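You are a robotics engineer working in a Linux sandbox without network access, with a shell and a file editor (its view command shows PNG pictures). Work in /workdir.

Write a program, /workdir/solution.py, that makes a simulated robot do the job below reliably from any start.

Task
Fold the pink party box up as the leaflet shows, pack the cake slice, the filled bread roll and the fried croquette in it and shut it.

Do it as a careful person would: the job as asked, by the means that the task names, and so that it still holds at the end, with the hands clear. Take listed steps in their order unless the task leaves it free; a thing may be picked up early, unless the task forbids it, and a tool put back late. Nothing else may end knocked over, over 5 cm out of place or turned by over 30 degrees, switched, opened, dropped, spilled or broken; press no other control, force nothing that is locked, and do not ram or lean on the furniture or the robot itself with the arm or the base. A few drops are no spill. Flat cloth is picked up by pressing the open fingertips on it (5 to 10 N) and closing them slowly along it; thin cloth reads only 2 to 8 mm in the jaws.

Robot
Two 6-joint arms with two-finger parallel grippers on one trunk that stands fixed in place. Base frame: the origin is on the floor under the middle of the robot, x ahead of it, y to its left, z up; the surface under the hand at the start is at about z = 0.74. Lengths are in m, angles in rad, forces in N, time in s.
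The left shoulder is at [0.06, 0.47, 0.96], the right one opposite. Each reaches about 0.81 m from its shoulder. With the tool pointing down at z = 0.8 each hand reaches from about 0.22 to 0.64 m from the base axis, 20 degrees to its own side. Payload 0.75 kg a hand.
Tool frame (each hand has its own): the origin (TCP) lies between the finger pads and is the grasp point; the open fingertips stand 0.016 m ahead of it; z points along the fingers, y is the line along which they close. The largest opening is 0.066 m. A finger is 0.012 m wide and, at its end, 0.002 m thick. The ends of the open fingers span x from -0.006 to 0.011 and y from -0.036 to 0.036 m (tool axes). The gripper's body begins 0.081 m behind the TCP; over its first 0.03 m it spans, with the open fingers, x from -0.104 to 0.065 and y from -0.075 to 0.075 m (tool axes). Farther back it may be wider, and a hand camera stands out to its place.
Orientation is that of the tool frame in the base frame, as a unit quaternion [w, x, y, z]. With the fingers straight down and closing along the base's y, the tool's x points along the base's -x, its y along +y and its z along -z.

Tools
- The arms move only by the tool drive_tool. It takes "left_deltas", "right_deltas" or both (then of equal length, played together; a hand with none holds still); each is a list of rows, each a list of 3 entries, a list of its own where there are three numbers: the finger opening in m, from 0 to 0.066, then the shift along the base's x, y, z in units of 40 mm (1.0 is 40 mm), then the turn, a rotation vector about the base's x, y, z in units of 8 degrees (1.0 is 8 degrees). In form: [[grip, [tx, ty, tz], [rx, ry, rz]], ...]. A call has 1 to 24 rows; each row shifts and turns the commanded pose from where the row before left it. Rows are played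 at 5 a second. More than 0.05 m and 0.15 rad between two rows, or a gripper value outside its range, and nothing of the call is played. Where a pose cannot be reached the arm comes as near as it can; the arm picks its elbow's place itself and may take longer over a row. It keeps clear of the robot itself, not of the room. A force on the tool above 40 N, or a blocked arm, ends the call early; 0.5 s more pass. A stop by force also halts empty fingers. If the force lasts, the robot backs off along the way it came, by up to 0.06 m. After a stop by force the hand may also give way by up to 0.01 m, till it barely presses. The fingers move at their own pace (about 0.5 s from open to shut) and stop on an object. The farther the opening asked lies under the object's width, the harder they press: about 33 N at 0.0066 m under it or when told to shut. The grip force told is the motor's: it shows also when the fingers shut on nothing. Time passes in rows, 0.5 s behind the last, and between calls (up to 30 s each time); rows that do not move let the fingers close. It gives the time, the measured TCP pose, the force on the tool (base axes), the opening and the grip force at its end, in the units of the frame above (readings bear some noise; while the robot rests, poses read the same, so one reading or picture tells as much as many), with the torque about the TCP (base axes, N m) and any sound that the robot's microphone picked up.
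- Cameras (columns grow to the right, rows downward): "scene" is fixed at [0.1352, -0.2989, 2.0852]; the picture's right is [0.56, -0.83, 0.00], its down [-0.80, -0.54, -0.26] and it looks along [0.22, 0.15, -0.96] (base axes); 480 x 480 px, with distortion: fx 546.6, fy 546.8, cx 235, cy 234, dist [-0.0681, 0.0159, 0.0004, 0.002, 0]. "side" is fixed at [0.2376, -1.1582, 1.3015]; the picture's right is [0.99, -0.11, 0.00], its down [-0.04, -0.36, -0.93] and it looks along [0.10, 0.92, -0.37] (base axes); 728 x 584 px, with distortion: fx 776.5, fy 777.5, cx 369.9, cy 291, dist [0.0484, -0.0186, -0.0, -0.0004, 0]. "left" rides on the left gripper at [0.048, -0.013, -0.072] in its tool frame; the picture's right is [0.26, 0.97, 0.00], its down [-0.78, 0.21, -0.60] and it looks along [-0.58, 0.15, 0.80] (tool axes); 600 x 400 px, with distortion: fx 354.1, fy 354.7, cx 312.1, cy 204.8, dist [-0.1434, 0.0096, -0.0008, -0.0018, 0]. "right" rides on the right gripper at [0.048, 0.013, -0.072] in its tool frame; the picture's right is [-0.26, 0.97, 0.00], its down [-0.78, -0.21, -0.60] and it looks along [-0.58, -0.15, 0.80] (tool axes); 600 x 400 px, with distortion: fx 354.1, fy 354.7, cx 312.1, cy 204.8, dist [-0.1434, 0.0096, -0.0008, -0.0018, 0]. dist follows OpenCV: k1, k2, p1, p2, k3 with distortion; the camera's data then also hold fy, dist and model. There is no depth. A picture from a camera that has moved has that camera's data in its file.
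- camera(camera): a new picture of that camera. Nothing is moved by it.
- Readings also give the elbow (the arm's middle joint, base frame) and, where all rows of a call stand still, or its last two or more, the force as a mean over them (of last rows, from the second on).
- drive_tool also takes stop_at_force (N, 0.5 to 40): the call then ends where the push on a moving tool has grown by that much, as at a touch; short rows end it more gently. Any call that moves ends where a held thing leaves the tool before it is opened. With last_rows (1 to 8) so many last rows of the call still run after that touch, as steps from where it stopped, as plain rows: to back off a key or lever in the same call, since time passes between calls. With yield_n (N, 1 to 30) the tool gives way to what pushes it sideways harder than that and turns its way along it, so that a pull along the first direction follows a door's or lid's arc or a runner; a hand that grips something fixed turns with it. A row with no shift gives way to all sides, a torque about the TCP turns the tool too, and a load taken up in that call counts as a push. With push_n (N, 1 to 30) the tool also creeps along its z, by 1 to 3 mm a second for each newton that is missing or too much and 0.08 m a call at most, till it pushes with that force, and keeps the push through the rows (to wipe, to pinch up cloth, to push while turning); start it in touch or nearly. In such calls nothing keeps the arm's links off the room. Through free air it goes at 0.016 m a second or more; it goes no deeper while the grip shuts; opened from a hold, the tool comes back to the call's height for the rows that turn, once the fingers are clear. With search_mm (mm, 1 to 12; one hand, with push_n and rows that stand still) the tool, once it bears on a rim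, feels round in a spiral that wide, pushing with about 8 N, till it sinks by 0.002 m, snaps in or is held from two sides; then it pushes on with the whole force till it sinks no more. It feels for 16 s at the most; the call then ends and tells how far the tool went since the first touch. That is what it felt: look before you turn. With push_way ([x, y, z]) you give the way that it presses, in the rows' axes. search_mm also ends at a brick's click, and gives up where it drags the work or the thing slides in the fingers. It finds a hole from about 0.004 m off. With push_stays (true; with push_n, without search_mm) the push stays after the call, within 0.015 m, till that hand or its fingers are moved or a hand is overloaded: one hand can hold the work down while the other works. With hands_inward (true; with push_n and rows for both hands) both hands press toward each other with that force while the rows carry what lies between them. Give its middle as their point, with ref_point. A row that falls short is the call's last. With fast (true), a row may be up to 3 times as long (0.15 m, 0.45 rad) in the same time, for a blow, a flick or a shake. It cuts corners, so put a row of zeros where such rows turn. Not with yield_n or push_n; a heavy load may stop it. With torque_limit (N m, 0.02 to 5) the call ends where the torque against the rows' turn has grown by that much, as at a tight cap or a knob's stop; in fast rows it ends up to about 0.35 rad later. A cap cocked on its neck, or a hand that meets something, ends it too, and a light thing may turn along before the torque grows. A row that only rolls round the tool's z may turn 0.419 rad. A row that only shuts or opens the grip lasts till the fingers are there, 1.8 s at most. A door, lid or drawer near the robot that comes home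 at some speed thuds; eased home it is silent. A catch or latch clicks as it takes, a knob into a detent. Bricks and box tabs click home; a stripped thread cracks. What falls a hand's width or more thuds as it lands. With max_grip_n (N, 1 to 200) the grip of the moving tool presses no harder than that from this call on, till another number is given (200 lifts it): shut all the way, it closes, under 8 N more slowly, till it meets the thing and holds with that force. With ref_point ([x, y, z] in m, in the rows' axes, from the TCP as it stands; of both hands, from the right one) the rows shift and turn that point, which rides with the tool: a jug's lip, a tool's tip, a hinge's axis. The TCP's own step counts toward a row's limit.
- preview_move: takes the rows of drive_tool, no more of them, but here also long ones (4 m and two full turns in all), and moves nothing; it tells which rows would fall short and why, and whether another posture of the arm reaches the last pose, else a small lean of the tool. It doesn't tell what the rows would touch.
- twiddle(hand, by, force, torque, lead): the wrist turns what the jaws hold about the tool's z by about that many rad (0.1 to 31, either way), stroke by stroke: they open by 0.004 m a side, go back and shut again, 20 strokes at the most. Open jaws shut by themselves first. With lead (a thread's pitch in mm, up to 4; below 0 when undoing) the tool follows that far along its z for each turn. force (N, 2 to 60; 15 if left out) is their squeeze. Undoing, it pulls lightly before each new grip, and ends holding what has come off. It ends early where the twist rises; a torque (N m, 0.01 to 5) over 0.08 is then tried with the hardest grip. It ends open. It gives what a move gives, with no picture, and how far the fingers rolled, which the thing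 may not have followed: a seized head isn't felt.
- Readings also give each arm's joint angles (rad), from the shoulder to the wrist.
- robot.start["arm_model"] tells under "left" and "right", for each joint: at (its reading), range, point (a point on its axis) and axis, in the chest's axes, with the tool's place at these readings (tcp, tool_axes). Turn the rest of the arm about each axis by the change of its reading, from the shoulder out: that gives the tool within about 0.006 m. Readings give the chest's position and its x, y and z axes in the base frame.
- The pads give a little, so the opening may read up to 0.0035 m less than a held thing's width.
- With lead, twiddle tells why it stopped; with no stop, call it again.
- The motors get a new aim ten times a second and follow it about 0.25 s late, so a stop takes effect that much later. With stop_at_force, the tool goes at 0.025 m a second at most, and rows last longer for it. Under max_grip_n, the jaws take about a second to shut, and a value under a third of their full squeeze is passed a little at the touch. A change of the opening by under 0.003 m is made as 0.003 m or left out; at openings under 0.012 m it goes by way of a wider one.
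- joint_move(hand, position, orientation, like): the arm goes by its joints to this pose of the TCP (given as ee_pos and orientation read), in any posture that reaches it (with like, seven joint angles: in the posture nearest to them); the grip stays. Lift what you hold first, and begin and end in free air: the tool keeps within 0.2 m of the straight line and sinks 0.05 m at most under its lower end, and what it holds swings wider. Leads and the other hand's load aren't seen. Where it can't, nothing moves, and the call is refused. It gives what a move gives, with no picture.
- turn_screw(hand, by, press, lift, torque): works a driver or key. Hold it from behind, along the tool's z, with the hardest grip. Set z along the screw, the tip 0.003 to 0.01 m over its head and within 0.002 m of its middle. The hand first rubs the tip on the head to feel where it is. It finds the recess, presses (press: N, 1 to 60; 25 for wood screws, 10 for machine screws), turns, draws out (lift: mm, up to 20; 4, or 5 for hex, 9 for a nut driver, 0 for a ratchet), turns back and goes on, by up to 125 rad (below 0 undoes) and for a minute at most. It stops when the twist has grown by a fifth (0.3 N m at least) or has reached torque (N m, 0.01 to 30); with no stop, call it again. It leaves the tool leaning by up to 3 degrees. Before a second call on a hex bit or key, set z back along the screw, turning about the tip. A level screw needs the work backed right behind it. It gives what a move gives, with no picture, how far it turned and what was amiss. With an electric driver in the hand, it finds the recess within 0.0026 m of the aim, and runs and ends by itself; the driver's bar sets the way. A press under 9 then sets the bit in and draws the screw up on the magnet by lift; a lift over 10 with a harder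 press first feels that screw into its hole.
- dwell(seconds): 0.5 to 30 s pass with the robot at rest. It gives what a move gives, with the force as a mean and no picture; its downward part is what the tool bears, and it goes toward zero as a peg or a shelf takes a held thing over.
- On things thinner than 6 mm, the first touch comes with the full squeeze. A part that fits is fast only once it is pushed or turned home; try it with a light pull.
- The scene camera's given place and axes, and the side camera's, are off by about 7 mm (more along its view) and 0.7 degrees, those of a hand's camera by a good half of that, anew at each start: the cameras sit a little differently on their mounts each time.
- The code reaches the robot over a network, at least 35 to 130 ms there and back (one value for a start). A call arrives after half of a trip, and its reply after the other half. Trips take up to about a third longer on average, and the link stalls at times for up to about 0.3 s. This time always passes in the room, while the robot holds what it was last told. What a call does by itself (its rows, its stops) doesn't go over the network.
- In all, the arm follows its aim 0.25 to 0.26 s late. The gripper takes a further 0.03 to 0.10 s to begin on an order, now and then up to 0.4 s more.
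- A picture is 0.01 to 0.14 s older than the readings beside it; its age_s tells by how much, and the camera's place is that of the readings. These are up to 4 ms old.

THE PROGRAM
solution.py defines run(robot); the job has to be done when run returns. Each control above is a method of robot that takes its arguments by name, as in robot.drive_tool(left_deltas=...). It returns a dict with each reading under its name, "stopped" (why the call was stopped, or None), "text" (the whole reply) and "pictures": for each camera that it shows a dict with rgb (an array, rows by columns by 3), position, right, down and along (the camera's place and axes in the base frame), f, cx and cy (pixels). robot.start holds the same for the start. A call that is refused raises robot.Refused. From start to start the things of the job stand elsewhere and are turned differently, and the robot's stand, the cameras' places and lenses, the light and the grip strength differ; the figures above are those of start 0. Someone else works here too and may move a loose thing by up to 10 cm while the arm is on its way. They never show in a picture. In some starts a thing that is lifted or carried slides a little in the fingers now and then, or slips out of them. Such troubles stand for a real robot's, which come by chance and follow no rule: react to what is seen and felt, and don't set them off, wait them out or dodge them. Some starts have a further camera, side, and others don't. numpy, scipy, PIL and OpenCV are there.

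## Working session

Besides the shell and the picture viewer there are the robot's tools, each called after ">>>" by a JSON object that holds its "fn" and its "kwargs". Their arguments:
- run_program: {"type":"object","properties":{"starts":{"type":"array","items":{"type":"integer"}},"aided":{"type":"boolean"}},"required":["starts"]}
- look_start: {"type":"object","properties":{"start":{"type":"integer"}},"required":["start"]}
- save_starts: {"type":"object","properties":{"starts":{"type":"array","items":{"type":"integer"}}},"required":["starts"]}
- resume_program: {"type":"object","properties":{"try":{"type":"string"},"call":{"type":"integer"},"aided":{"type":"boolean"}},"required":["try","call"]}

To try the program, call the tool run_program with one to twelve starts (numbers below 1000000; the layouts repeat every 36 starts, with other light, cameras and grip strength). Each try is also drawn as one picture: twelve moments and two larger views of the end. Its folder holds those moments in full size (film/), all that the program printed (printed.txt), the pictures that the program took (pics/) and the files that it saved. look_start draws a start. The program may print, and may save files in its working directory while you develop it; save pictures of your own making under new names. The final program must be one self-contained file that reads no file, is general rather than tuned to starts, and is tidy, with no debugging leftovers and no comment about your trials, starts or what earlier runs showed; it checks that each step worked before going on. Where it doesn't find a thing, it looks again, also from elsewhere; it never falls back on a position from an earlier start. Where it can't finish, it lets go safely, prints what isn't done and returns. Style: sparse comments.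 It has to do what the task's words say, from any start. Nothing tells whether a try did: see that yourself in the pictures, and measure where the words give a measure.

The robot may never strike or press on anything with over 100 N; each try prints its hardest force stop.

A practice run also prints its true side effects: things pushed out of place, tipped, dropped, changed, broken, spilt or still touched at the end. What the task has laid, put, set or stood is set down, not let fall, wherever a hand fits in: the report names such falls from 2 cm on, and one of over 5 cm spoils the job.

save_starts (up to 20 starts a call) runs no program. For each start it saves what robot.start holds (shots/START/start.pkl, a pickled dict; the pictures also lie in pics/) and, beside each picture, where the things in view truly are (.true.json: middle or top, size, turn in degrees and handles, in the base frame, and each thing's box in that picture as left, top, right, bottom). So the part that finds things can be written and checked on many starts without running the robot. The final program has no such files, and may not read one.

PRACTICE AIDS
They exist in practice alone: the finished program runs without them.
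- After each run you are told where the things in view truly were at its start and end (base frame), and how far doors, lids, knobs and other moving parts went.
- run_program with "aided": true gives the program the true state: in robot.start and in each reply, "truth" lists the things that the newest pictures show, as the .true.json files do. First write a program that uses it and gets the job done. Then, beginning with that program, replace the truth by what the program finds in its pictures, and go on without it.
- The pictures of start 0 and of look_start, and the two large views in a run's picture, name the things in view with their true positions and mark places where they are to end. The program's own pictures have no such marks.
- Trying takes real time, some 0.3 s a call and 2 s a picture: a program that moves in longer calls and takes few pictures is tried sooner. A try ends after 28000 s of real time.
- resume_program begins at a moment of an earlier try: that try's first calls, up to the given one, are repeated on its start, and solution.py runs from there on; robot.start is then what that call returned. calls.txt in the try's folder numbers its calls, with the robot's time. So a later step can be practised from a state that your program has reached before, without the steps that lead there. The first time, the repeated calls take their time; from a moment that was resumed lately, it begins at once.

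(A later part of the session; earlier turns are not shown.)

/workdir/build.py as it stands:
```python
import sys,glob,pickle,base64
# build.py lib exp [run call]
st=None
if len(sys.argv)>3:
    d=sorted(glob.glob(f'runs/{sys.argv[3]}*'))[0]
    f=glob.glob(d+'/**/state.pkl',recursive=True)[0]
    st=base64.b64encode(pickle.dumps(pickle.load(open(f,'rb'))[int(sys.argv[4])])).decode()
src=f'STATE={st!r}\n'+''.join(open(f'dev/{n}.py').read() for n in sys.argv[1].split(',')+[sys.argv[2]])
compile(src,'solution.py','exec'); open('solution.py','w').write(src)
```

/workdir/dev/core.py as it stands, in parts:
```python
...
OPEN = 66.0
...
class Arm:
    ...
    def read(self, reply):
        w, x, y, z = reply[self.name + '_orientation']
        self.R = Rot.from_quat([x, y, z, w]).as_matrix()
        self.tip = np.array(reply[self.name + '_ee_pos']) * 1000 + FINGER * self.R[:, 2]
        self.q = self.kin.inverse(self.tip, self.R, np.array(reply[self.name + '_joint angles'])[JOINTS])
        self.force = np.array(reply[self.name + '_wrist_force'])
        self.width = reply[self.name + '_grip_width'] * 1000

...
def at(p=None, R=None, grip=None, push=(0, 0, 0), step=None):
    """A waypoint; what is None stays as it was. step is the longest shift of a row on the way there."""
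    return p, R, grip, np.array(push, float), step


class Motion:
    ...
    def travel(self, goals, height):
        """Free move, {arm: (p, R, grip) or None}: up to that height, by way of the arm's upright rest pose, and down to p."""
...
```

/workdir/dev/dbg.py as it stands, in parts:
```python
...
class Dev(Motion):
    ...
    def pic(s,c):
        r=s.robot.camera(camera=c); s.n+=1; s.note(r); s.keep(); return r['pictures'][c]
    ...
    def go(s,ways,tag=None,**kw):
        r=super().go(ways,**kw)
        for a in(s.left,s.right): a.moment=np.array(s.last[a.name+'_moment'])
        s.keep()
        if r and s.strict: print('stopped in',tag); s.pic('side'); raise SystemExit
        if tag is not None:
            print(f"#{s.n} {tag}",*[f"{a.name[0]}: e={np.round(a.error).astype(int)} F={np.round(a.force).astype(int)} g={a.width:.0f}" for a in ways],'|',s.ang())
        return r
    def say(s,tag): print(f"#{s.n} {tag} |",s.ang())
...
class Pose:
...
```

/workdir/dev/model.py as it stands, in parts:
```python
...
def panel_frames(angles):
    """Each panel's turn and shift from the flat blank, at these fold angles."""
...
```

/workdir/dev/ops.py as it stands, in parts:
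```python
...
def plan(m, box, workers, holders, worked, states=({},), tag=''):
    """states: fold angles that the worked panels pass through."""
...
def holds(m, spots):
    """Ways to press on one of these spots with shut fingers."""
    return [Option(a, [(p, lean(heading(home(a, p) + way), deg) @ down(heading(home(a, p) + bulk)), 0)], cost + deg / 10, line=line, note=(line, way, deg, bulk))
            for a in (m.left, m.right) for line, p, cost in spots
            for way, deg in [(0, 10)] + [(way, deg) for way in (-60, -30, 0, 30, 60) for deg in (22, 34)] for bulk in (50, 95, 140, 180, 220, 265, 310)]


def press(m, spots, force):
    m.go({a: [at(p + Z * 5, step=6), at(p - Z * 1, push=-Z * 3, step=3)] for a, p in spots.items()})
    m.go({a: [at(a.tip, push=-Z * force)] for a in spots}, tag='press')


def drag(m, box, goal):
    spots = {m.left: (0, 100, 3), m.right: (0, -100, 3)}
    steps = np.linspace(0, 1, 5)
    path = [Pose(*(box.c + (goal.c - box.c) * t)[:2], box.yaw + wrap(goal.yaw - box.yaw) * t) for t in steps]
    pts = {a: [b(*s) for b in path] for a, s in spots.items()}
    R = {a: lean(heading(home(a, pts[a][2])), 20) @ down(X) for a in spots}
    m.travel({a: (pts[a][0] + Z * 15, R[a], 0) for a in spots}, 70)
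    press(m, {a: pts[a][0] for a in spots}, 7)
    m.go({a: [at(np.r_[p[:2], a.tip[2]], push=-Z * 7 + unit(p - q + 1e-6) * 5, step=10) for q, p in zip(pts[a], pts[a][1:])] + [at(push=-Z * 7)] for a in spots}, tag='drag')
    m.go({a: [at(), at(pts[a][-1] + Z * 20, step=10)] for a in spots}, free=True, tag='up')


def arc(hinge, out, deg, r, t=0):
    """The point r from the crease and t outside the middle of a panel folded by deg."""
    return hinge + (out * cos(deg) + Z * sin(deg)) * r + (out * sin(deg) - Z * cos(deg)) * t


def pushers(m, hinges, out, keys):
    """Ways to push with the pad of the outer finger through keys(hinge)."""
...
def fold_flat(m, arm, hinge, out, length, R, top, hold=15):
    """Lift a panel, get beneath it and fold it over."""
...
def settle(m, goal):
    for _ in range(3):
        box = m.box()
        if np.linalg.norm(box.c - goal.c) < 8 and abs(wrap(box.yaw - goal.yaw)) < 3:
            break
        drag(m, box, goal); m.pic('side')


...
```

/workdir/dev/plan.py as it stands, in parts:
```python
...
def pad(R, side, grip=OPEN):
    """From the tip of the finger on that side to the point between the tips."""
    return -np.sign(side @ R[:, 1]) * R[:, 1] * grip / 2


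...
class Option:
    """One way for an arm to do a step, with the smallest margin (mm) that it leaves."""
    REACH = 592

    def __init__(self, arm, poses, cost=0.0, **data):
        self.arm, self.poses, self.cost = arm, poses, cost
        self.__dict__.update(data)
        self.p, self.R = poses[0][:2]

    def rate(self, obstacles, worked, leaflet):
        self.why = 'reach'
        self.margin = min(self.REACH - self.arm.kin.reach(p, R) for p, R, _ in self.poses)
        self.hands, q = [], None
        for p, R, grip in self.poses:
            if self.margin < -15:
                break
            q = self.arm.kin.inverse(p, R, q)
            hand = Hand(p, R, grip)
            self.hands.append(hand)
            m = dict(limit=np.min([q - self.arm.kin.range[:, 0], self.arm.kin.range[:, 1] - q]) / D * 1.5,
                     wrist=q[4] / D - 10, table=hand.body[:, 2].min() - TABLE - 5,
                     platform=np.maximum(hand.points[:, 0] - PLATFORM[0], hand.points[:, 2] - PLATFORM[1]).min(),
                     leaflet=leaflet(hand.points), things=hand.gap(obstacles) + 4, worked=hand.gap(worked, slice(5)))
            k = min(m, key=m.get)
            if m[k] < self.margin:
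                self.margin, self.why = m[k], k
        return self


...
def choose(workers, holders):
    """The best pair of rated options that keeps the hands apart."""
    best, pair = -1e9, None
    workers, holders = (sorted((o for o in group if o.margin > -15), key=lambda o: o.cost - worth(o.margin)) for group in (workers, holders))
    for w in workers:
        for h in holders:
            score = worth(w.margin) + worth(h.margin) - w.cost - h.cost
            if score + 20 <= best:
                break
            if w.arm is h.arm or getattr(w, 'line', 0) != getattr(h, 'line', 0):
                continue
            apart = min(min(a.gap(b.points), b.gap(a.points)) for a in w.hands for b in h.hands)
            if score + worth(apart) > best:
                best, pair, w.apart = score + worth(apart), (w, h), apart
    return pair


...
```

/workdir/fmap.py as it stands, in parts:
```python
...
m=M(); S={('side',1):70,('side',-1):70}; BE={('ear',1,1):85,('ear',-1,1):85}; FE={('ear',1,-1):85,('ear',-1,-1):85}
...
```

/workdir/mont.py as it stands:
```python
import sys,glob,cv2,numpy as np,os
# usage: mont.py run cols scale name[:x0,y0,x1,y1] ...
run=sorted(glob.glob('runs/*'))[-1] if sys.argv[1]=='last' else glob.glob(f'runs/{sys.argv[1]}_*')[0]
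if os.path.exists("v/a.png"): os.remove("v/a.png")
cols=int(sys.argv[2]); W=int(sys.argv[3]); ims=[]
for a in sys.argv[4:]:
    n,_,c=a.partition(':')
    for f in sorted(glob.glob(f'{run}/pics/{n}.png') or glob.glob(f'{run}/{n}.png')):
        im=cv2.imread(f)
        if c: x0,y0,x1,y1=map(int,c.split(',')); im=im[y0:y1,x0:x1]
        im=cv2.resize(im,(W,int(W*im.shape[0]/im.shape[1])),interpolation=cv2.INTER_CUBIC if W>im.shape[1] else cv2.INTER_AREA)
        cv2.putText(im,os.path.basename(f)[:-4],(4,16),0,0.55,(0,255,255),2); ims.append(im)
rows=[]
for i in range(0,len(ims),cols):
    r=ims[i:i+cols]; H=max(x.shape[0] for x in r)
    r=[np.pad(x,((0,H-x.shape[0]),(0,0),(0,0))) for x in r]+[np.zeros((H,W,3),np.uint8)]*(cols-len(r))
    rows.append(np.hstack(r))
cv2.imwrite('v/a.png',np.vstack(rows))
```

>>> {"fn": "resume_program", "kwargs": {"try": "042_start0", "call": 148, "aided": true}}

```text
start 0: the program ran to its end; ended at 314 s after 11 calls; force stops 0; side effects: cajita is still touched; cajita right back ear is still touched; picture: runs/048_start0/film.png
truly, at the start (base frame, m): pink party box middle [0.442, 0.023, 0.741], turned 6.0 degrees; cake slice middle [0.299, -0.232, 0.754], turned -64.0 degrees; pink party box inside top [0.442, 0.025, 0.743], turned 6.0 degrees; filled bread roll middle [0.508, -0.228, 0.754], turned -114.0 degrees; fried croquette middle [0.609, -0.286, 0.75], turned 136.0 degrees; pink party box left side middle [0.332, 0.012, 0.741], turned to -0.0 degrees (shut 90.0, open 0.0); pink party box inner wall middle [0.459, -0.136, 0.741], turned to -0.0 degrees (shut 90.0, open 0.0); pink party box left front ear middle [0.342, -0.08, 0.741], turned to -0.0 degrees (shut 90.0, open 0.0); pink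 party box left back ear middle [0.322, 0.104, 0.741], turned to 0.0 degrees (shut 90.0, open 0.0); pink party box wall top middle [0.455, -0.104, 0.741], turned to -0.0 degrees (shut 90.0, open 0.0); pink party box front wall middle [0.452, -0.072, 0.741], turned to -0.0 degrees (shut 90.0, open 0.0); pink party box back wall middle [0.432, 0.119, 0.741], turned to -0.0 degrees (shut 90.0, open 0.0); pink party box left lid wing middle [0.324, 0.201, 0.741], turned to 0.0 degrees (shut 90.0, open 0.0); pink party box lid middle [0.422, 0.209, 0.741], turned to -0.0 degrees (shut 90.0, open 0.0); pink party box right side middle [0.552, 0.035, 0.741], turned to -0.0 degrees (shut 90.0, open 0.0); pink party box right front ear middle [0.562, -0.057, 0.741], turned to -0.0 degrees (shut 90.0, open 0.0)
truly, at the end (base frame, m): pink party box middle [0.392, 0.07, 0.741], turned 4.0 degrees; cake slice middle [0.299, -0.232, 0.754], turned -64.0 degrees; pink party box inside top [0.392, 0.072, 0.743], turned 4.0 degrees; filled bread roll middle [0.508, -0.228, 0.754], turned -114.0 degrees; fried croquette middle [0.609, -0.286, 0.75], turned 136.0 degrees; pink party box back wall middle [0.385, 0.166, 0.742], turned to 0.1 degrees (shut 90.0, open 0.0); pink party box wall top middle [0.397, 0.007, 0.799], turned to 94.1 degrees (shut 90.0, open 0.0); pink party box right back ear middle [0.439, 0.139, 0.771], turned to 87.5 degrees (shut 90.0, open 0.0); pink party box left back ear middle [0.335, 0.131, 0.77], turned to 86.1 degrees (shut 90.0, open 0.0); pink party box front wall middle [0.397, 0.004, 0.771], turned to 89.5 degrees (shut 90.0, open 0.0); pink party box inner wall middle [0.397, 0.011, 0.77], turned to 85.1 degrees (shut 90.0, open 0.0); pink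 party box right side middle [0.474, 0.077, 0.771], turned to 89.9 degrees (shut 90.0, open 0.0); pink party box left side middle [0.311, 0.064, 0.771], turned to 90.1 degrees (shut 90.0, open 0.0); pink party box lid middle [0.378, 0.256, 0.742], turned to -0.1 degrees (shut 90.0, open 0.0); pink party box right lid wing middle [0.476, 0.267, 0.742], turned to 0.0 degrees (shut 90.0, open 0.0); pink party box left lid wing middle [0.28, 0.251, 0.742], turned to 0.0 degrees (shut 90.0, open 0.0)
truly, parts that move: pink party box left side turns from 90 (shut) to 0 (open) degrees: -0 at the start, -0 to 90.1 on the way, 90.1 at the end; pink party box inner wall turns from 90 (shut) to 0 (open) degrees: -0 at the start, -0 to 108.1 on the way, 85.1 at the end; pink party box left front ear turns from 90 (shut) to 0 (open) degrees: -0 at the start, -0 to -0 on the way, -0 at the end; pink party box left back ear turns from 90 (shut) to 0 (open) degrees: 0 at the start, 0 to 86.5 on the way, 86.1 at the end; pink party box wall top turns from 90 (shut) to 0 (open) degrees: -0 at the start, -0 to 95.3 on the way, 94.1 at the end; pink party box front wall turns from 90 (shut) to 0 (open) degrees: -0 at the start, -0 to 90.5 on the way, 89.5 at the end; pink party box back wall turns from 90 (shut) to 0 (open) degrees: -0 at the start, -0 to 4.8 on the way, 0.1 at the end; pink party box left lid wing turns from 90 (shut) to 0 (open) degrees: 0 at the start, 0 to 0 on the way, 0 at the end
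   tab [90.4, 94.9, 57.6] [-32.4   6.3] grip 31.9 4.5 
#150 low r: e=[3 2 1] F=[ 6 11 -4] g=31 | fw=89 iw=59 lbe=86 ls=90 rbe=87 rs=90 wt=95 box=389,69,3
   tab [88.8, 95.3, 58.7] [-33.9   6.5] grip 30.8 0.8 
#151 sq r: e=[ 4 -3  2] F=[2 3 1] g=19 | iw=80 wt=85 box=389,69,3
   tab [88.9, 85.2, 80.3] [-44.9   3.4] grip 19.4 32.8 
#152 rock0 r: e=[ 1 -5  0] F=[-11 -18   8] g=8 | fw=90 iw=108 wt=72 box=390,69,3
   tab [90.4, 72.0, 108.1] [-60.    2.6] grip 8.4 33.6 
#153 rock7 r: e=[ 2 -4  0] F=[-10 -20   7] g=10 | iw=101 wt=79 box=391,70,4
   tab [90.4, 79.4, 101.0] [-60.1   1.7] grip 9.5 32.7 
#154 !! heard: click, click
#154 rock14 r: e=[ 5 -2  9] F=[ -8 -17  12] g=11 | bw=5 rbe=91 box=392,71,4 t5
   tab [90.5, 79.5, 100.9] [-60.1   1.7] grip 11.0 32.4 
#155 open r: e=[ 6 -3 -1] F=[ 6 11 -4] g=30 | iw=98 rbe=88 box=392,70,4
   tab [89.6, 80.7, 98.5] [-58.9   1.7] grip 30.0 0.0 
#156 over r: e=[-3  1  0] F=[ -4 -11   2] g=0 |  box=392,70,4
#157 press22 r: e=[-5  0 -4] F=[-6 -5 28] g=0 | iw=85 wt=94 box=392,70,4
   tab [90.4, 94.1, 85.2] [-58.9  -0.1] grip 0.0 26.1 
#158 up r: e=[ 6 -3 -2] F=[ 0  0 -4] g=0 |  box=392,70,4
   tab [89.5, 94.1, 85.1] [-58.8   0.1] grip 0.0 26.0
```

```bash
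cd /workdir; cat fmap.py; cat >> dev/ops.py <<'E'


def fold_wing(m, s, top=165, hold=25):
    box = m.box(); out = box.x * s
    w, h = plan(m, box, pushers(m, [(0, box(s * 77.2, 201, 1.5), 0)], out, lambda c: [(arc(c, out, 0, 60), OPEN), (arc(c, out, 165, 36), 16)]),
                holds(m, [(0, box(-s * x, 201 + d, 3), abs(d) / 5 + (55 - x) / 10) for x in (40, 55) for d in (-20, 0, 20)]), [('wing', s)], [{('wing', s): 135}], 'wing')
    m.travel({h.arm: (h.p + Z * 15, h.R, 0), w.arm: (w.p + Z * 15, w.R, OPEN)}, 85)
    press(m, {h.arm: h.p}, 20)
    fold_flat(m, w.arm, w.hinge, out, 49.8, w.R, top, hold)
    m.angles['wing', s] = 95


def fold_flap(m, top=172, hold=25):
    box = m.box(); out = box.y
    w, h = plan(m, box, pushers(m, [(x, box(x, 247.1, 1.5), abs(x) / 20) for x in (-30, 0, 30)], out, lambda c: [(arc(c, out, 0, 60), OPEN), (arc(c, out, 165, 36), 16)]),
                holds(m, [(x, box(x + d, y, 3), abs(d) / 5) for x in (-30, 0, 30) for d in (-15, 0, 15) for y in (135, 150)]), ['flap'], [{'flap': 135}], 'flap')
    m.travel({h.arm: (h.p + Z * 15, h.R, 0), w.arm: (w.p + Z * 15, w.R, OPEN)}, 85)
    press(m, {h.arm: h.p}, 20)
    fold_flat(m, w.arm, w.hinge, out, 49.6, w.R, top, hold)
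    m.angles['flap'] = 100
E
```

```text
# fmap.py libs 'angles' 'op' xs ys yaws [leaf]
import sys,pickle
STATE=None
for n in ['core','model','dbg']+sys.argv[1].split(','): exec(open(f'dev/{n}.py').read())
class M(Motion):
    mapping=True
    def __init__(s): super().__init__(None,pickle.load(open('shots/0/start.pkl','rb')))
    def box(s): return s.pose
m=M(); S={('side',1):70,('side',-1):70}; BE={('ear',1,1):85,('ear',-1,1):85}; FE={('ear',1,-1):85,('ear',-1,-1):85}
m.angles=eval(sys.argv[2]); xs,ys,yaws=(eval(a) for a in sys.argv[4:7])
if len(sys.argv)>7: LEAF=float(sys.argv[7])
print(sys.argv[3])
for yaw in yaws:
    for x in xs:
        o=[]
        for y in ys:
            m.pose=Pose(x,y,yaw)
            try: eval(sys.argv[3])
            except StopIteration as e:
                w,h=e.args[0]; o.append(f"{w.arm.name[0]}{w.margin:3.0f}{w.why[:3]}/{h.margin:3.0f}{h.why[:3]}/{w.apart:3.0f}")
            except TypeError: o.append('        -        ')
        print(f'{yaw:4d} {x}',' | '.join(o))
```

```bash
cd /workdir; A="{**{('side',s):90 for s in(1,-1)},**{('ear',s,e):88 for s in(1,-1) for e in(1,-1)},'front':90,'top':90,'inner':90}"
(python3 fmap.py plan,ops "$A" 'fold_wing(m,1)' 360,400 -40,-80,-120,-160,-200 -10,0,10 > v/f1.txt; python3 fmap.py plan,ops "$A|{('wing',1):95,('wing',-1):95}" 'fold_flap(m)' 360,400 -40,-80,-120,-160,-200 -10,0,10 > v/f3.txt) &
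python3 fmap.py plan,ops "$A|{('wing',1):95}" 'fold_wing(m,-1)' 400,440 -40,-80,-120,-160,-200 -10,0,10 > v/f2.txt; wait; cat v/f1.txt v/f2.txt v/f3.txt
```

```text
fold_wing(m,1)
 -10 360 l 24rea/  7lim/ 29 | l  6rea/ 20lim/ 43 | l-14rea/ 19lim/ 20 |         -         | r -2rea/ 28tab/ 24
 -10 400 l-12rea/  7thi/ 38 |         -         |         -         |         -         |         -        
   0 360 l 23rea/ 15lim/ 21 | l 31lim/ 21lim/ 21 | l 26lim/ 23pla/ 21 | l 21rea/ 24pla/ 22 | l -4rea/ 19wri/ 24
   0 400 l 26lim/ 13thi/ 43 | l 26lim/ 21lim/ 35 | l 10rea/ 24lim/ 22 | l-12rea/ 22wri/ 22 |         -        
  10 360 l 26wri/ 17lim/ 28 | l 30wri/ 23wri/ 21 | l 31wri/ 18wri/ 22 | l 30lim/ 14wri/ 20 | l 25wri/ 17thi/ 19
  10 400 l 33lim/ 17wri/ 21 | l 20rea/ 20pla/ 20 | l 29wri/ 24wri/ 24 | l 27lim/ 25wri/ 20 | l 19rea/ 20wri/ 18
fold_wing(m,-1)
 -10 400         -         | l 15wri/  8lim/ 19 | r 13wri/ 18thi/ 27 | r 20wri/ 19wri/ 17 | r 13wri/ 22wri/ 18
 -10 440         -         | l 18wri/ -8rea/ 17 | l 18wri/ 11lim/ 16 | r 12wri/ 22wri/ 19 | r 16wri/ 18lim/ 17
   0 400 l  8wri/ -8rea/ 19 | r  8rea/ 15thi/ 27 | r 10pla/ 13wri/ 21 | r 18wri/ 10thi/ 23 | r 12wri/ 18wri/ 15
   0 440         -         | l  8wri/  1lim/ 13 | r  8wri/ 17wri/ 15 | r 16wri/ 18wri/ 21 | r 10wri/ 22wri/ 22
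  10 400 r -9pla/ 11wri/ 18 | r -2pla/ 10thi/ 17 | r -2pla/ 12wri/ 32 | r -2pla/ 13wri/ 26 | r -2pla/ 16wri/ 26
  10 440         -         | r  7rea/ 17thi/ 19 | r 16wri/ 13wri/ 23 | r 17wri/ 15thi/ 20 | r 16pla/ 18wri/ 12
fold_flap(m)
 -10 360 l 40thi/ 12thi/ 13 | l 26rea/  9thi/ 20 | l 32lim/  8thi/ 18 | l 31thi/ 12thi/ 14 | l 23wri/ 13wri/ 11
 -10 400 l 36lim/  9thi/ 18 | l 28rea/ 13thi/ 14 | l 30rea/ 11thi/ 14 | l 25wri/ 15thi/ 11 | l 24wri/ 10thi/ 12
   0 360 l 30thi/ 16thi/ 14 | l 30thi/ 16thi/ 14 | l 30thi/ 12thi/ 20 | l 18rea/ 11thi/ 22 | l 11thi/ 15thi/ 23
   0 400 l 30thi/ 12thi/ 20 | l 30thi/ 11thi/ 21 | l 31thi/ 18thi/ 10 | l 19rea/ 12thi/ 17 | l 18thi/ 23thi/ 20
  10 360 l 30thi/ 17thi/ 15 | l 30thi/ 16thi/ 16 | l 30thi/ 15thi/ 18 | l 19thi/ 16thi/ 17 | l 26rea/ 15wri/ 18
  10 400 l 30thi/ 16thi/ 17 | l 19thi/ 21thi/ 18 | l 19thi/ 19thi/ 16 | l 28rea/ 20thi/ 18 | l 21wri/ 16thi/ 22
```

```bash
cd /workdir; python3 - <<'E'
s=open('dev/ops.py').read()
s=s.replace("    spots = {m.left: (0, 100, 3), m.right: (0, -100, 3)}\n","    spots = {m.left: (0, 190, 3), m.right: (0, 5, 3)} if m.angles.get('front') else {m.left: (0, 100, 3), m.right: (0, -100, 3)}\n")
s=s.replace("for a in spots}, 70)","for a in spots}, 85)")
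open('dev/ops.py','w').write(s)
E
cat > dev/e8.py <<'E'
def job(m):
    m.angles.update(front=90,top=90,inner=90); m.pic('side')
    settle(m,Pose(400,-118,0))
    fold_wing(m,1); m.pic('side'); m.say('end')
    fold_wing(m,-1); m.pic('side'); m.say('end')
    fold_flap(m); m.pic('side'); m.say('end')
E
python3 build.py core,model,dbg,plan,ops e8 048 159
```

```text
(no output)
```

>>> {"fn": "resume_program", "kwargs": {"try": "048_start0", "call": 159, "aided": true}}

```text
start 0: the program ran to its end; ended at 444 s after 47 calls; force stops 0; side effects: cajita lid is still touched; picture: runs/049_start0/film.png
truly, at the start (base frame, m): pink party box middle [0.442, 0.023, 0.741], turned 6.0 degrees; cake slice middle [0.299, -0.232, 0.754], turned -64.0 degrees; pink party box inside top [0.442, 0.025, 0.743], turned 6.0 degrees; filled bread roll middle [0.508, -0.228, 0.754], turned -114.0 degrees; fried croquette middle [0.609, -0.286, 0.75], turned 136.0 degrees; pink party box left side middle [0.332, 0.012, 0.741], turned to -0.0 degrees (shut 90.0, open 0.0); pink party box inner wall middle [0.459, -0.136, 0.741], turned to -0.0 degrees (shut 90.0, open 0.0); pink party box left front ear middle [0.342, -0.08, 0.741], turned to -0.0 degrees (shut 90.0, open 0.0); pink party box left back ear middle [0.322, 0.104, 0.741], turned to 0.0 degrees (shut 90.0, open 0.0); pink party box wall top middle [0.455, -0.104, 0.741], turned to -0.0 degrees (shut 90.0, open 0.0); pink party box front wall middle [0.452, -0.072, 0.741], turned to -0.0 degrees (shut 90.0, open 0.0); pink party box back wall middle [0.432, 0.119, 0.741], turned to -0.0 degrees (shut 90.0, open 0.0); pink party box left lid wing middle [0.324, 0.201, 0.741], turned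 to 0.0 degrees (shut 90.0, open 0.0); pink party box lid middle [0.422, 0.209, 0.741], turned to -0.0 degrees (shut 90.0, open 0.0); pink party box right side middle [0.552, 0.035, 0.741], turned to -0.0 degrees (shut 90.0, open 0.0); pink party box right front ear middle [0.562, -0.057, 0.741], turned to -0.0 degrees (shut 90.0, open 0.0)
truly, at the end (base frame, m): pink party box middle [0.409, -0.116, 0.742], turned 3.0 degrees; cake slice middle [0.299, -0.232, 0.754], turned -64.0 degrees; pink party box inside top [0.409, -0.114, 0.743], turned 3.0 degrees; filled bread roll middle [0.508, -0.228, 0.754], turned -114.0 degrees; fried croquette middle [0.609, -0.286, 0.75], turned 136.0 degrees; pink party box back wall middle [0.404, -0.02, 0.741], turned to -0.0 degrees (shut 90.0, open 0.0); pink party box lid middle [0.398, 0.07, 0.741], turned to 0.1 degrees (shut 90.0, open 0.0); pink party box lid flap middle [0.395, 0.127, 0.765], turned to 101.5 degrees (shut 90.0, open 0.0); pink party box left back ear middle [0.353, -0.053, 0.77], turned to 85.7 degrees (shut 90.0, open 0.0); pink party box right back ear middle [0.457, -0.047, 0.771], turned to 84.5 degrees (shut 90.0, open 0.0); pink party box left lid wing middle [0.325, 0.069, 0.762], turned to 101.3 degrees (shut 90.0, open 0.0); pink party box right lid wing middle [0.471, 0.078, 0.762], turned to 101.2 degrees (shut 90.0, open 0.0); pink party box left side middle [0.328, -0.12, 0.771], turned to 90.0 degrees (shut 90.0, open 0.0); pink party box right side middle [0.49, -0.111, 0.771], turned to 89.9 degrees (shut 90.0, open 0.0); pink party box inner wall middle [0.412, -0.175, 0.77], turned to 85.2 degrees (shut 90.0, open 0.0); pink party box front wall middle [0.413, -0.182, 0.771], turned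 to 89.5 degrees (shut 90.0, open 0.0)
truly, parts that move: pink party box left side turns from 90 (shut) to 0 (open) degrees: -0 at the start, -0 to 90.1 on the way, 90 at the end; pink party box inner wall turns from 90 (shut) to 0 (open) degrees: -0 at the start, -0 to 108.1 on the way, 85.2 at the end; pink party box left front ear turns from 90 (shut) to 0 (open) degrees: -0 at the start, -0 to -0 on the way, -0 at the end; pink party box left back ear turns from 90 (shut) to 0 (open) degrees: 0 at the start, 0 to 86.5 on the way, 85.7 at the end; pink party box wall top turns from 90 (shut) to 0 (open) degrees: -0 at the start, -0 to 95.3 on the way, 94.1 at the end; pink party box front wall turns from 90 (shut) to 0 (open) degrees: -0 at the start, -0 to 90.5 on the way, 89.5 at the end; pink party box back wall turns from 90 (shut) to 0 (open) degrees: -0 at the start, -0 to 4.8 on the way, -0 at the end; pink party box left lid wing turns from 90 (shut) to 0 (open) degrees: 0 at the start, 0 to 172 on the way, 101.3 at the end
#164 press l: e=[0 0 0] F=[-7  8 16] g=0 r: e=[0 0 0] F=[-4 -1 13] g=0 | fw=90 iw=85 lbe=86 ls=90 rbe=85 rs=90 wt=94 box=387,72,5
#165 drag l: e=[-3 -1 -1] F=[-2  0 11] g=0 r: e=[7 0 2] F=[ 1 -1  1] g=0 |  box=402,-93,3
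#166 up l: e=[ 0 -1  1] F=[ 0 -2 -5] g=0 r: e=[5 2 2] F=[ 5  3 -5] g=0 |  box=402,-93,3
#170 press l: e=[0 0 0] F=[-1  0 13] g=0 r: e=[0 0 0] F=[-2  2 11] g=0 |  box=403,-93,3
#171 drag l: e=[1 0 0] F=[-3  0 13] g=0 r: e=[ 6 -4  0] F=[3 1 1] g=0 |  box=404,-115,2
#172 up l: e=[ 6 -2  3] F=[ 5 -4 -4] g=0 r: e=[4 0 1] F=[ 3  2 -5] g=0 |  box=404,-115,2
plan wing left (0, 30, 12, -1) m=20(reach) right (0, 0, 22, 310) m=24(limit) apart=22
#177 press r: e=[1 0 0] F=[-2  1 26] g=0 |  box=404,-114,2
#178 edge l: e=[ 2 -3 -1] F=[11  2  7] g=66 |  box=404,-114,2
#179 lift l: e=[-28 -25  -6] F=[ 8 -5 -3] g=66 | rlw=10 box=404,-114,2
#180 drop l: e=[ 4 -2  2] F=[-9  4  3] g=66 |  box=404,-114,2
#182 top l: e=[-6 -6 -5] F=[ 2  0 11] g=16 | rlw=172 box=404,-114,2
#183 back l: e=[ 2 -2  0] F=[-1  0 -3] g=66 | rlw=101 box=404,-114,2
#184 end |  box=404,-114,2
plan wing right (0, 30, 12, -1) m=11(wrist) left (0, -30, 34, 265) m=13(wrist) apart=23
#188 press l: e=[ 0  0 -1] F=[-4  4 25] g=0 |  box=404,-118,2
#189 edge r: e=[4 1 4] F=[-11  -2  -2] g=66 |  box=405,-118,2
#190 lift r: e=[ 7 -1  4] F=[-12  -6   1] g=66 | llw=43 box=411,-118,3
#191 drop r: e=[ 3 -1 -1] F=[1 1 2] g=66 | llw=17 box=411,-118,3
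#193 top r: e=[11 -9 -5] F=[ -8 -11  12] g=17 | llw=172 box=411,-118,3
#194 back r: e=[1 0 0] F=[ 5  8 -4] g=66 | llw=101 box=411,-118,3
#195 end |  box=411,-118,3
plan flap left (0, -20, 17, -1) m=20(reach) right (0, 0, 22, 140) m=16(things) apart=16
#199 press r: e=[0 0 0] F=[-2 -3 23] g=0 |  box=410,-115,4
#200 edge l: e=[ 0  5 -2] F=[-2 14  0] g=66 |  box=409,-115,4
#201 lift l: e=[ 1 -9  9] F=[2 6 2] g=66 | lf=61 box=409,-116,3
#202 drop l: e=[-1 -2  1] F=[ 1 -1  2] g=66 | lf=28 box=409,-116,3
#204 top l: e=[-5 -3 -2] F=[-8  8 14] g=17 | lf=172 box=409,-116,3
#205 back l: e=[-1  0 -3] F=[ 6 -5 -3] g=66 | lf=102 box=409,-116,3
#206 end |  box=409,-116,3
```

```bash
cd /workdir; python3 - <<'E'
s=open('dev/ops.py').read()
s=s.replace("spots = {m.left: (0, 190, 3), m.right: (0, 5, 3)} if","spots = {m.left: (0, 205, 3), m.right: (0, 15, 3)} if")
s+='''

def on_lid(box, x, angles, r):
    R, t = panel_frames(dict(zip(('back', 'lid'), angles)))['lid']
    return box(*(R @ (x, 124.6 + r, 0) + t))


def low_corner(R):
    return min((R @ (x, y, 0) for x in (-6, 6) for y in (-2, 2)), key=lambda c: c[2])


LID = ['back', 'lid', 'flap', ('wing', 1), ('wing', -1)]


def shut_lid(m):
    box = m.box(); out = box.y
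    workers = pushers(m, [(0, box(0, 66.7, 1.5), 0)], out, lambda c: [(arc(c, out, 0, 192), OPEN), (on_lid(box, 0, (60, 33), 106), OPEN), (on_lid(box, 0, (88, 45), 106), 20), (on_lid(box, 0, (90, 90), 106), 0)])
    for o in workers:
        o.shared, o.REACH = 3, 585
    holders = [o for o in holds(m, [(0, box(x, -63, 61), abs(x) / 20) for x in (-40, 0, 40)]) if o.R[:, 2] @ out > 0.3]
    w, h = plan(m, box, workers, holders, LID, [dict(back=88, lid=45)], 'lid')
    spot = h.p - low_corner(h.R)
    m.travel({h.arm: (spot + Z * 15, h.R, 0), w.arm: (w.p + Z * 15, w.R, OPEN)}, 90)
    press(m, {h.arm: spot}, 16); m.pic('side')
    arm, R = w.arm, w.R
    shift = pad(R, out) + Z * 6 * abs(R[2, 0])
    edge = arc(w.hinge, out, 0, 182, 1.5) + shift
    m.go({arm: [at(edge + out * 10 + Z * 3, step=5), at(edge + out * 10, push=-Z * 2.5, step=3),
                at(edge, push=-Z * 2.5 - out * 3, step=4), at(push=-Z * 2.5 - out * 7)]}, tag='edge')
    m.go({arm: [at(push=-Z * k - out * 7) for k in (1.2, 0)] + [at(edge + Z * z - out * z / 8, push=-out * 7) for z in (2, 6, 14, 22)]}, tag='lift')
    def way(path):
        points = []
        for a in path:
            grip = np.interp(sum(a), (95, 140), (OPEN, 16))
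            p = on_lid(box, 0, a, 124) + R[:, 2] * min(20, sum(a)) if sum(a) < 90 else on_lid(box, 0, a, 104)
            points.append(at(p + shift + pad(R, out, grip - OPEN), grip=grip, push=arc(0, out, sum(a), 0, -1.5)))
        return points
    for path in (((10, 6), (20, 12)), ((32, 17), (45, 24), (60, 33)), ((72, 38), (82, 40)), ((90, 42),), ((90, 52),)):
        m.go({arm: way(path)}, tag=f'{path[-1]}'); m.pic('side')
    m.go({h.arm: [at(spot), at(spot + Z * 15 - out * 10), at(spot + Z * 20 - out * 110)]}, tag='off')
    for path in (((90, 62),), ((90, 72),), ((90, 82),), ((90, 90),)):
        m.go({arm: way(path)}, tag=f'{path[-1]}'); m.pic('side')
    m.go({arm: [at(push=-Z * 10)]}, hold=20, tag='home')
    m.go({arm: [at(arm.tip + Z * 90, step=10)]}, tag='up'); m.pic('side'); m.say('')
'''
open('dev/ops.py','w').write(s)
s=open('dev/plan.py').read()
s=s.replace("for a in w.hands for b in h.hands)","for a in w.hands[:w.shared] for b in h.hands)").replace("    REACH = 592\n","    REACH, shared = 592, None\n")
open('dev/plan.py','w').write(s)
E
A="{**{('side',s):90 for s in(1,-1)},**{('ear',s,e):88 for s in(1,-1) for e in(1,-1)},'front':90,'top':90,'inner':90,('wing',1):95,('wing',-1):95,'flap':100}"
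python3 fmap.py plan,ops "$A" 'shut_lid(m)' 360,400 -120,-80,-40,0,40 0,10
```

```text
shut_lid(m)
   0 360         -         | l  5rea/ 15thi/ 21 | l 11wri/ 15thi/ 27 | l 10rea/ 15thi/ 22 | l 22thi/ 15thi/ 22
   0 400         -         | l -9rea/ 15thi/ 23 | l  8wri/ 14thi/ 27 | l 10wri/ 14thi/ 23 | l 15rea/ 15thi/ 22
  10 360         -         | l-14rea/ 15thi/ 20 | l  8wor/ 16thi/ 24 | l 19rea/ 14thi/ 26 | l 22thi/ 14thi/ 21
  10 400         -         |         -         | l  9rea/ 15thi/ 20 | l 13pla/ 16thi/ 23 | l 22thi/ 15thi/ 23
```

```bash
cd /workdir; cat > dev/e8.py <<'E'
def job(m):
    m.pic('side')
    settle(m,Pose(385,10,0))
    shut_lid(m)
E
python3 build.py core,model,dbg,plan,ops e8 049 206
```

```text
(no output)
```

>>> {"fn": "resume_program", "kwargs": {"try": "049_start0", "call": 206, "aided": true}}

```text
start 0: the program ran to its end; ended at 502 s after 42 calls; force stops 0; side effects: none; picture: runs/050_start0/film.png
truly, at the start (base frame, m): pink party box middle [0.442, 0.023, 0.741], turned 6.0 degrees; cake slice middle [0.299, -0.232, 0.754], turned -64.0 degrees; pink party box inside top [0.442, 0.025, 0.743], turned 6.0 degrees; filled bread roll middle [0.508, -0.228, 0.754], turned -114.0 degrees; fried croquette middle [0.609, -0.286, 0.75], turned 136.0 degrees; pink party box left side middle [0.332, 0.012, 0.741], turned to -0.0 degrees (shut 90.0, open 0.0); pink party box inner wall middle [0.459, -0.136, 0.741], turned to -0.0 degrees (shut 90.0, open 0.0); pink party box left front ear middle [0.342, -0.08, 0.741], turned to -0.0 degrees (shut 90.0, open 0.0); pink party box left back ear middle [0.322, 0.104, 0.741], turned to 0.0 degrees (shut 90.0, open 0.0); pink party box wall top middle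 [0.455, -0.104, 0.741], turned to -0.0 degrees (shut 90.0, open 0.0); pink party box front wall middle [0.452, -0.072, 0.741], turned to -0.0 degrees (shut 90.0, open 0.0); pink party box back wall middle [0.432, 0.119, 0.741], turned to -0.0 degrees (shut 90.0, open 0.0); pink party box left lid wing middle [0.324, 0.201, 0.741], turned to 0.0 degrees (shut 90.0, open 0.0); pink party box lid middle [0.422, 0.209, 0.741], turned to -0.0 degrees (shut 90.0, open 0.0); pink party box right side middle [0.552, 0.035, 0.741], turned to -0.0 degrees (shut 90.0, open 0.0); pink party box right front ear middle [0.562, -0.057, 0.741], turned to -0.0 degrees (shut 90.0, open 0.0)
truly, at the end (base frame, m): pink party box middle [0.385, 0.007, 0.742], turned -2.0 degrees; cake slice middle [0.299, -0.232, 0.754], turned -64.0 degrees; filled bread roll middle [0.508, -0.228, 0.754], turned -114.0 degrees; fried croquette middle [0.609, -0.286, 0.75], turned 136.0 degrees; pink party box wall top middle [0.383, -0.056, 0.799], turned to 94.1 degrees (shut 90.0, open 0.0); pink party box front wall middle [0.383, -0.06, 0.771], turned to 89.5 degrees (shut 90.0, open 0.0); pink party box inner wall middle [0.383, -0.053, 0.77], turned to 85.2 degrees (shut 90.0, open 0.0); pink party box left side middle [0.304, 0.01, 0.771], turned to 90.0 degrees (shut 90.0, open 0.0); pink party box right side middle [0.467, 0.004, 0.771], turned to 89.9 degrees (shut 90.0, open 0.0); pink party box left back ear middle [0.335, 0.074, 0.77], turned to 85.4 degrees (shut 90.0, open 0.0); pink party box right back ear middle [0.44, 0.071, 0.771], turned to 84.2 degrees (shut 90.0, open 0.0); pink party box back wall middle [0.388, 0.103, 0.741], turned to -0.0 degrees (shut 90.0, open 0.0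); pink party box left lid wing middle [0.318, 0.191, 0.779], turned to 101.2 degrees (shut 90.0, open 0.0); pink party box lid middle [0.391, 0.191, 0.758], turned to 15.3 degrees (shut 90.0, open 0.0); pink party box right lid wing middle [0.464, 0.186, 0.779], turned to 101.1 degrees (shut 90.0, open 0.0); pink party box lid flap middle [0.393, 0.241, 0.797], turned to 96.2 degrees (shut 90.0, open 0.0)
truly, parts that move: pink party box left side turns from 90 (shut) to 0 (open) degrees: -0 at the start, -0 to 90.1 on the way, 90 at the end; pink party box inner wall turns from 90 (shut) to 0 (open) degrees: -0 at the start, -0 to 85.2 on the way, 85.2 at the end; pink party box left front ear turns from 90 (shut) to 0 (open) degrees: -0 at the start, -0 to -0 on the way, -0 at the end; pink party box left back ear turns from 90 (shut) to 0 (open) degrees: 0 at the start, 0 to 86.1 on the way, 85.4 at the end; pink party box wall top turns from 90 (shut) to 0 (open) degrees: -0 at the start, -0 to 94.1 on the way, 94.1 at the end; pink party box front wall turns from 90 (shut) to 0 (open) degrees: -0 at the start, -0 to 90.4 on the way, 89.5 at the end; pink party box back wall turns from 90 (shut) to 0 (open) degrees: -0 at the start, -0.1 to 9.4 on the way, -0 at the end; pink party box left lid wing turns from 90 (shut) to 0 (open) degrees: 0 at the start, 0 to 172 on the way, 101.2 at the end
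#210 press l: e=[0 0 0] F=[-2  1 17] g=0 r: e=[0 0 0] F=[-1 -3 12] g=0 | fw=90 iw=85 lbe=86 llw=101 ls=90 lf=85 rbe=84 rlw=101 rs=90 box=408,-118,4
#211 drag l: e=[ 5 -2  1] F=[2 0 2] g=0 r: e=[-1 -3 -1] F=[-7 -6 12] g=0 | lf=75 wt=94 box=387,-8,0
#212 up l: e=[ 5 -2  1] F=[ 4 -2 -4] g=0 r: e=[ 7 -4  0] F=[-1  0 -4] g=0 | lf=82 box=387,-8,0
#216 press l: e=[0 0 0] F=[-2  2 15] g=0 r: e=[0 0 0] F=[-7 -7 12] g=0 |  box=387,-8,0
#217 drag l: e=[ 1 -2  1] F=[0 1 3] g=0 r: e=[ 3 -2  0] F=[-6 -6 12] g=0 |  box=383,7,-1
#218 up l: e=[ 2 -3  2] F=[ 4 -2 -3] g=0 r: e=[ 6 -3 -1] F=[ 0  2 -4] g=0 |  box=383,7,-1
plan lid left (0, 10, 12, -1) m=8(wrist) right (0, 30, 34, 265) m=15(things) apart=24
#223 press r: e=[ 0 -1  0] F=[-4 -1 19] g=0 |  box=383,7,-1
#225 edge l: e=[-2 -1  1] F=[-3  9  3] g=66 | lf=88 box=384,5,-1
#226 lift l: e=[-1  0  0] F=[ 0  8 -5] g=66 | bw=3 lid=4 lf=96 box=384,5,-1
#227 (20, 12) l: e=[ 1 10 -2] F=[-1  8 -2] g=66 | bw=9 lid=16 box=385,5,-2
#229 (60, 33) l: e=[-6 -3  2] F=[-5  7 -1] g=66 |  box=385,5,-2
#231 (82, 40) l: e=[-6 -1  1] F=[-4  8 -2] g=36 |  box=385,5,-2
#233 (90, 42) l: e=[-6 -1  1] F=[-5  8 -1] g=25 |  box=385,5,-2
#235 (90, 52) l: e=[-4  0  0] F=[-5  9  0] g=16 |  box=385,5,-2
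#237 off r: e=[ 5 -2  0] F=[ 5  4 -3] g=0 |  box=385,7,-2
#238 (90, 62) l: e=[-4  0  0] F=[-6  9  0] g=16 |  box=385,7,-2
#240 (90, 72) l: e=[-3  2 -1] F=[-4  8  1] g=16 |  box=385,7,-2
#242 (90, 82) l: e=[-1  2  0] F=[-4  9  1] g=16 |  box=385,7,-2
#244 (90, 90) l: e=[-1  2  0] F=[2 0 3] g=16 |  box=385,7,-2
#246 home l: e=[ -6   7 -18] F=[2 0 1] g=16 |  box=385,7,-2
#247 up l: e=[-3  0  2] F=[ 0 -1 -3] g=16 |  box=385,7,-2
#248  |  box=385,7,-2
```

```bash
cd /workdir; python3 mont.py last 5 320 '*_side:270,180,510,410'
```

```text
(no output)
```

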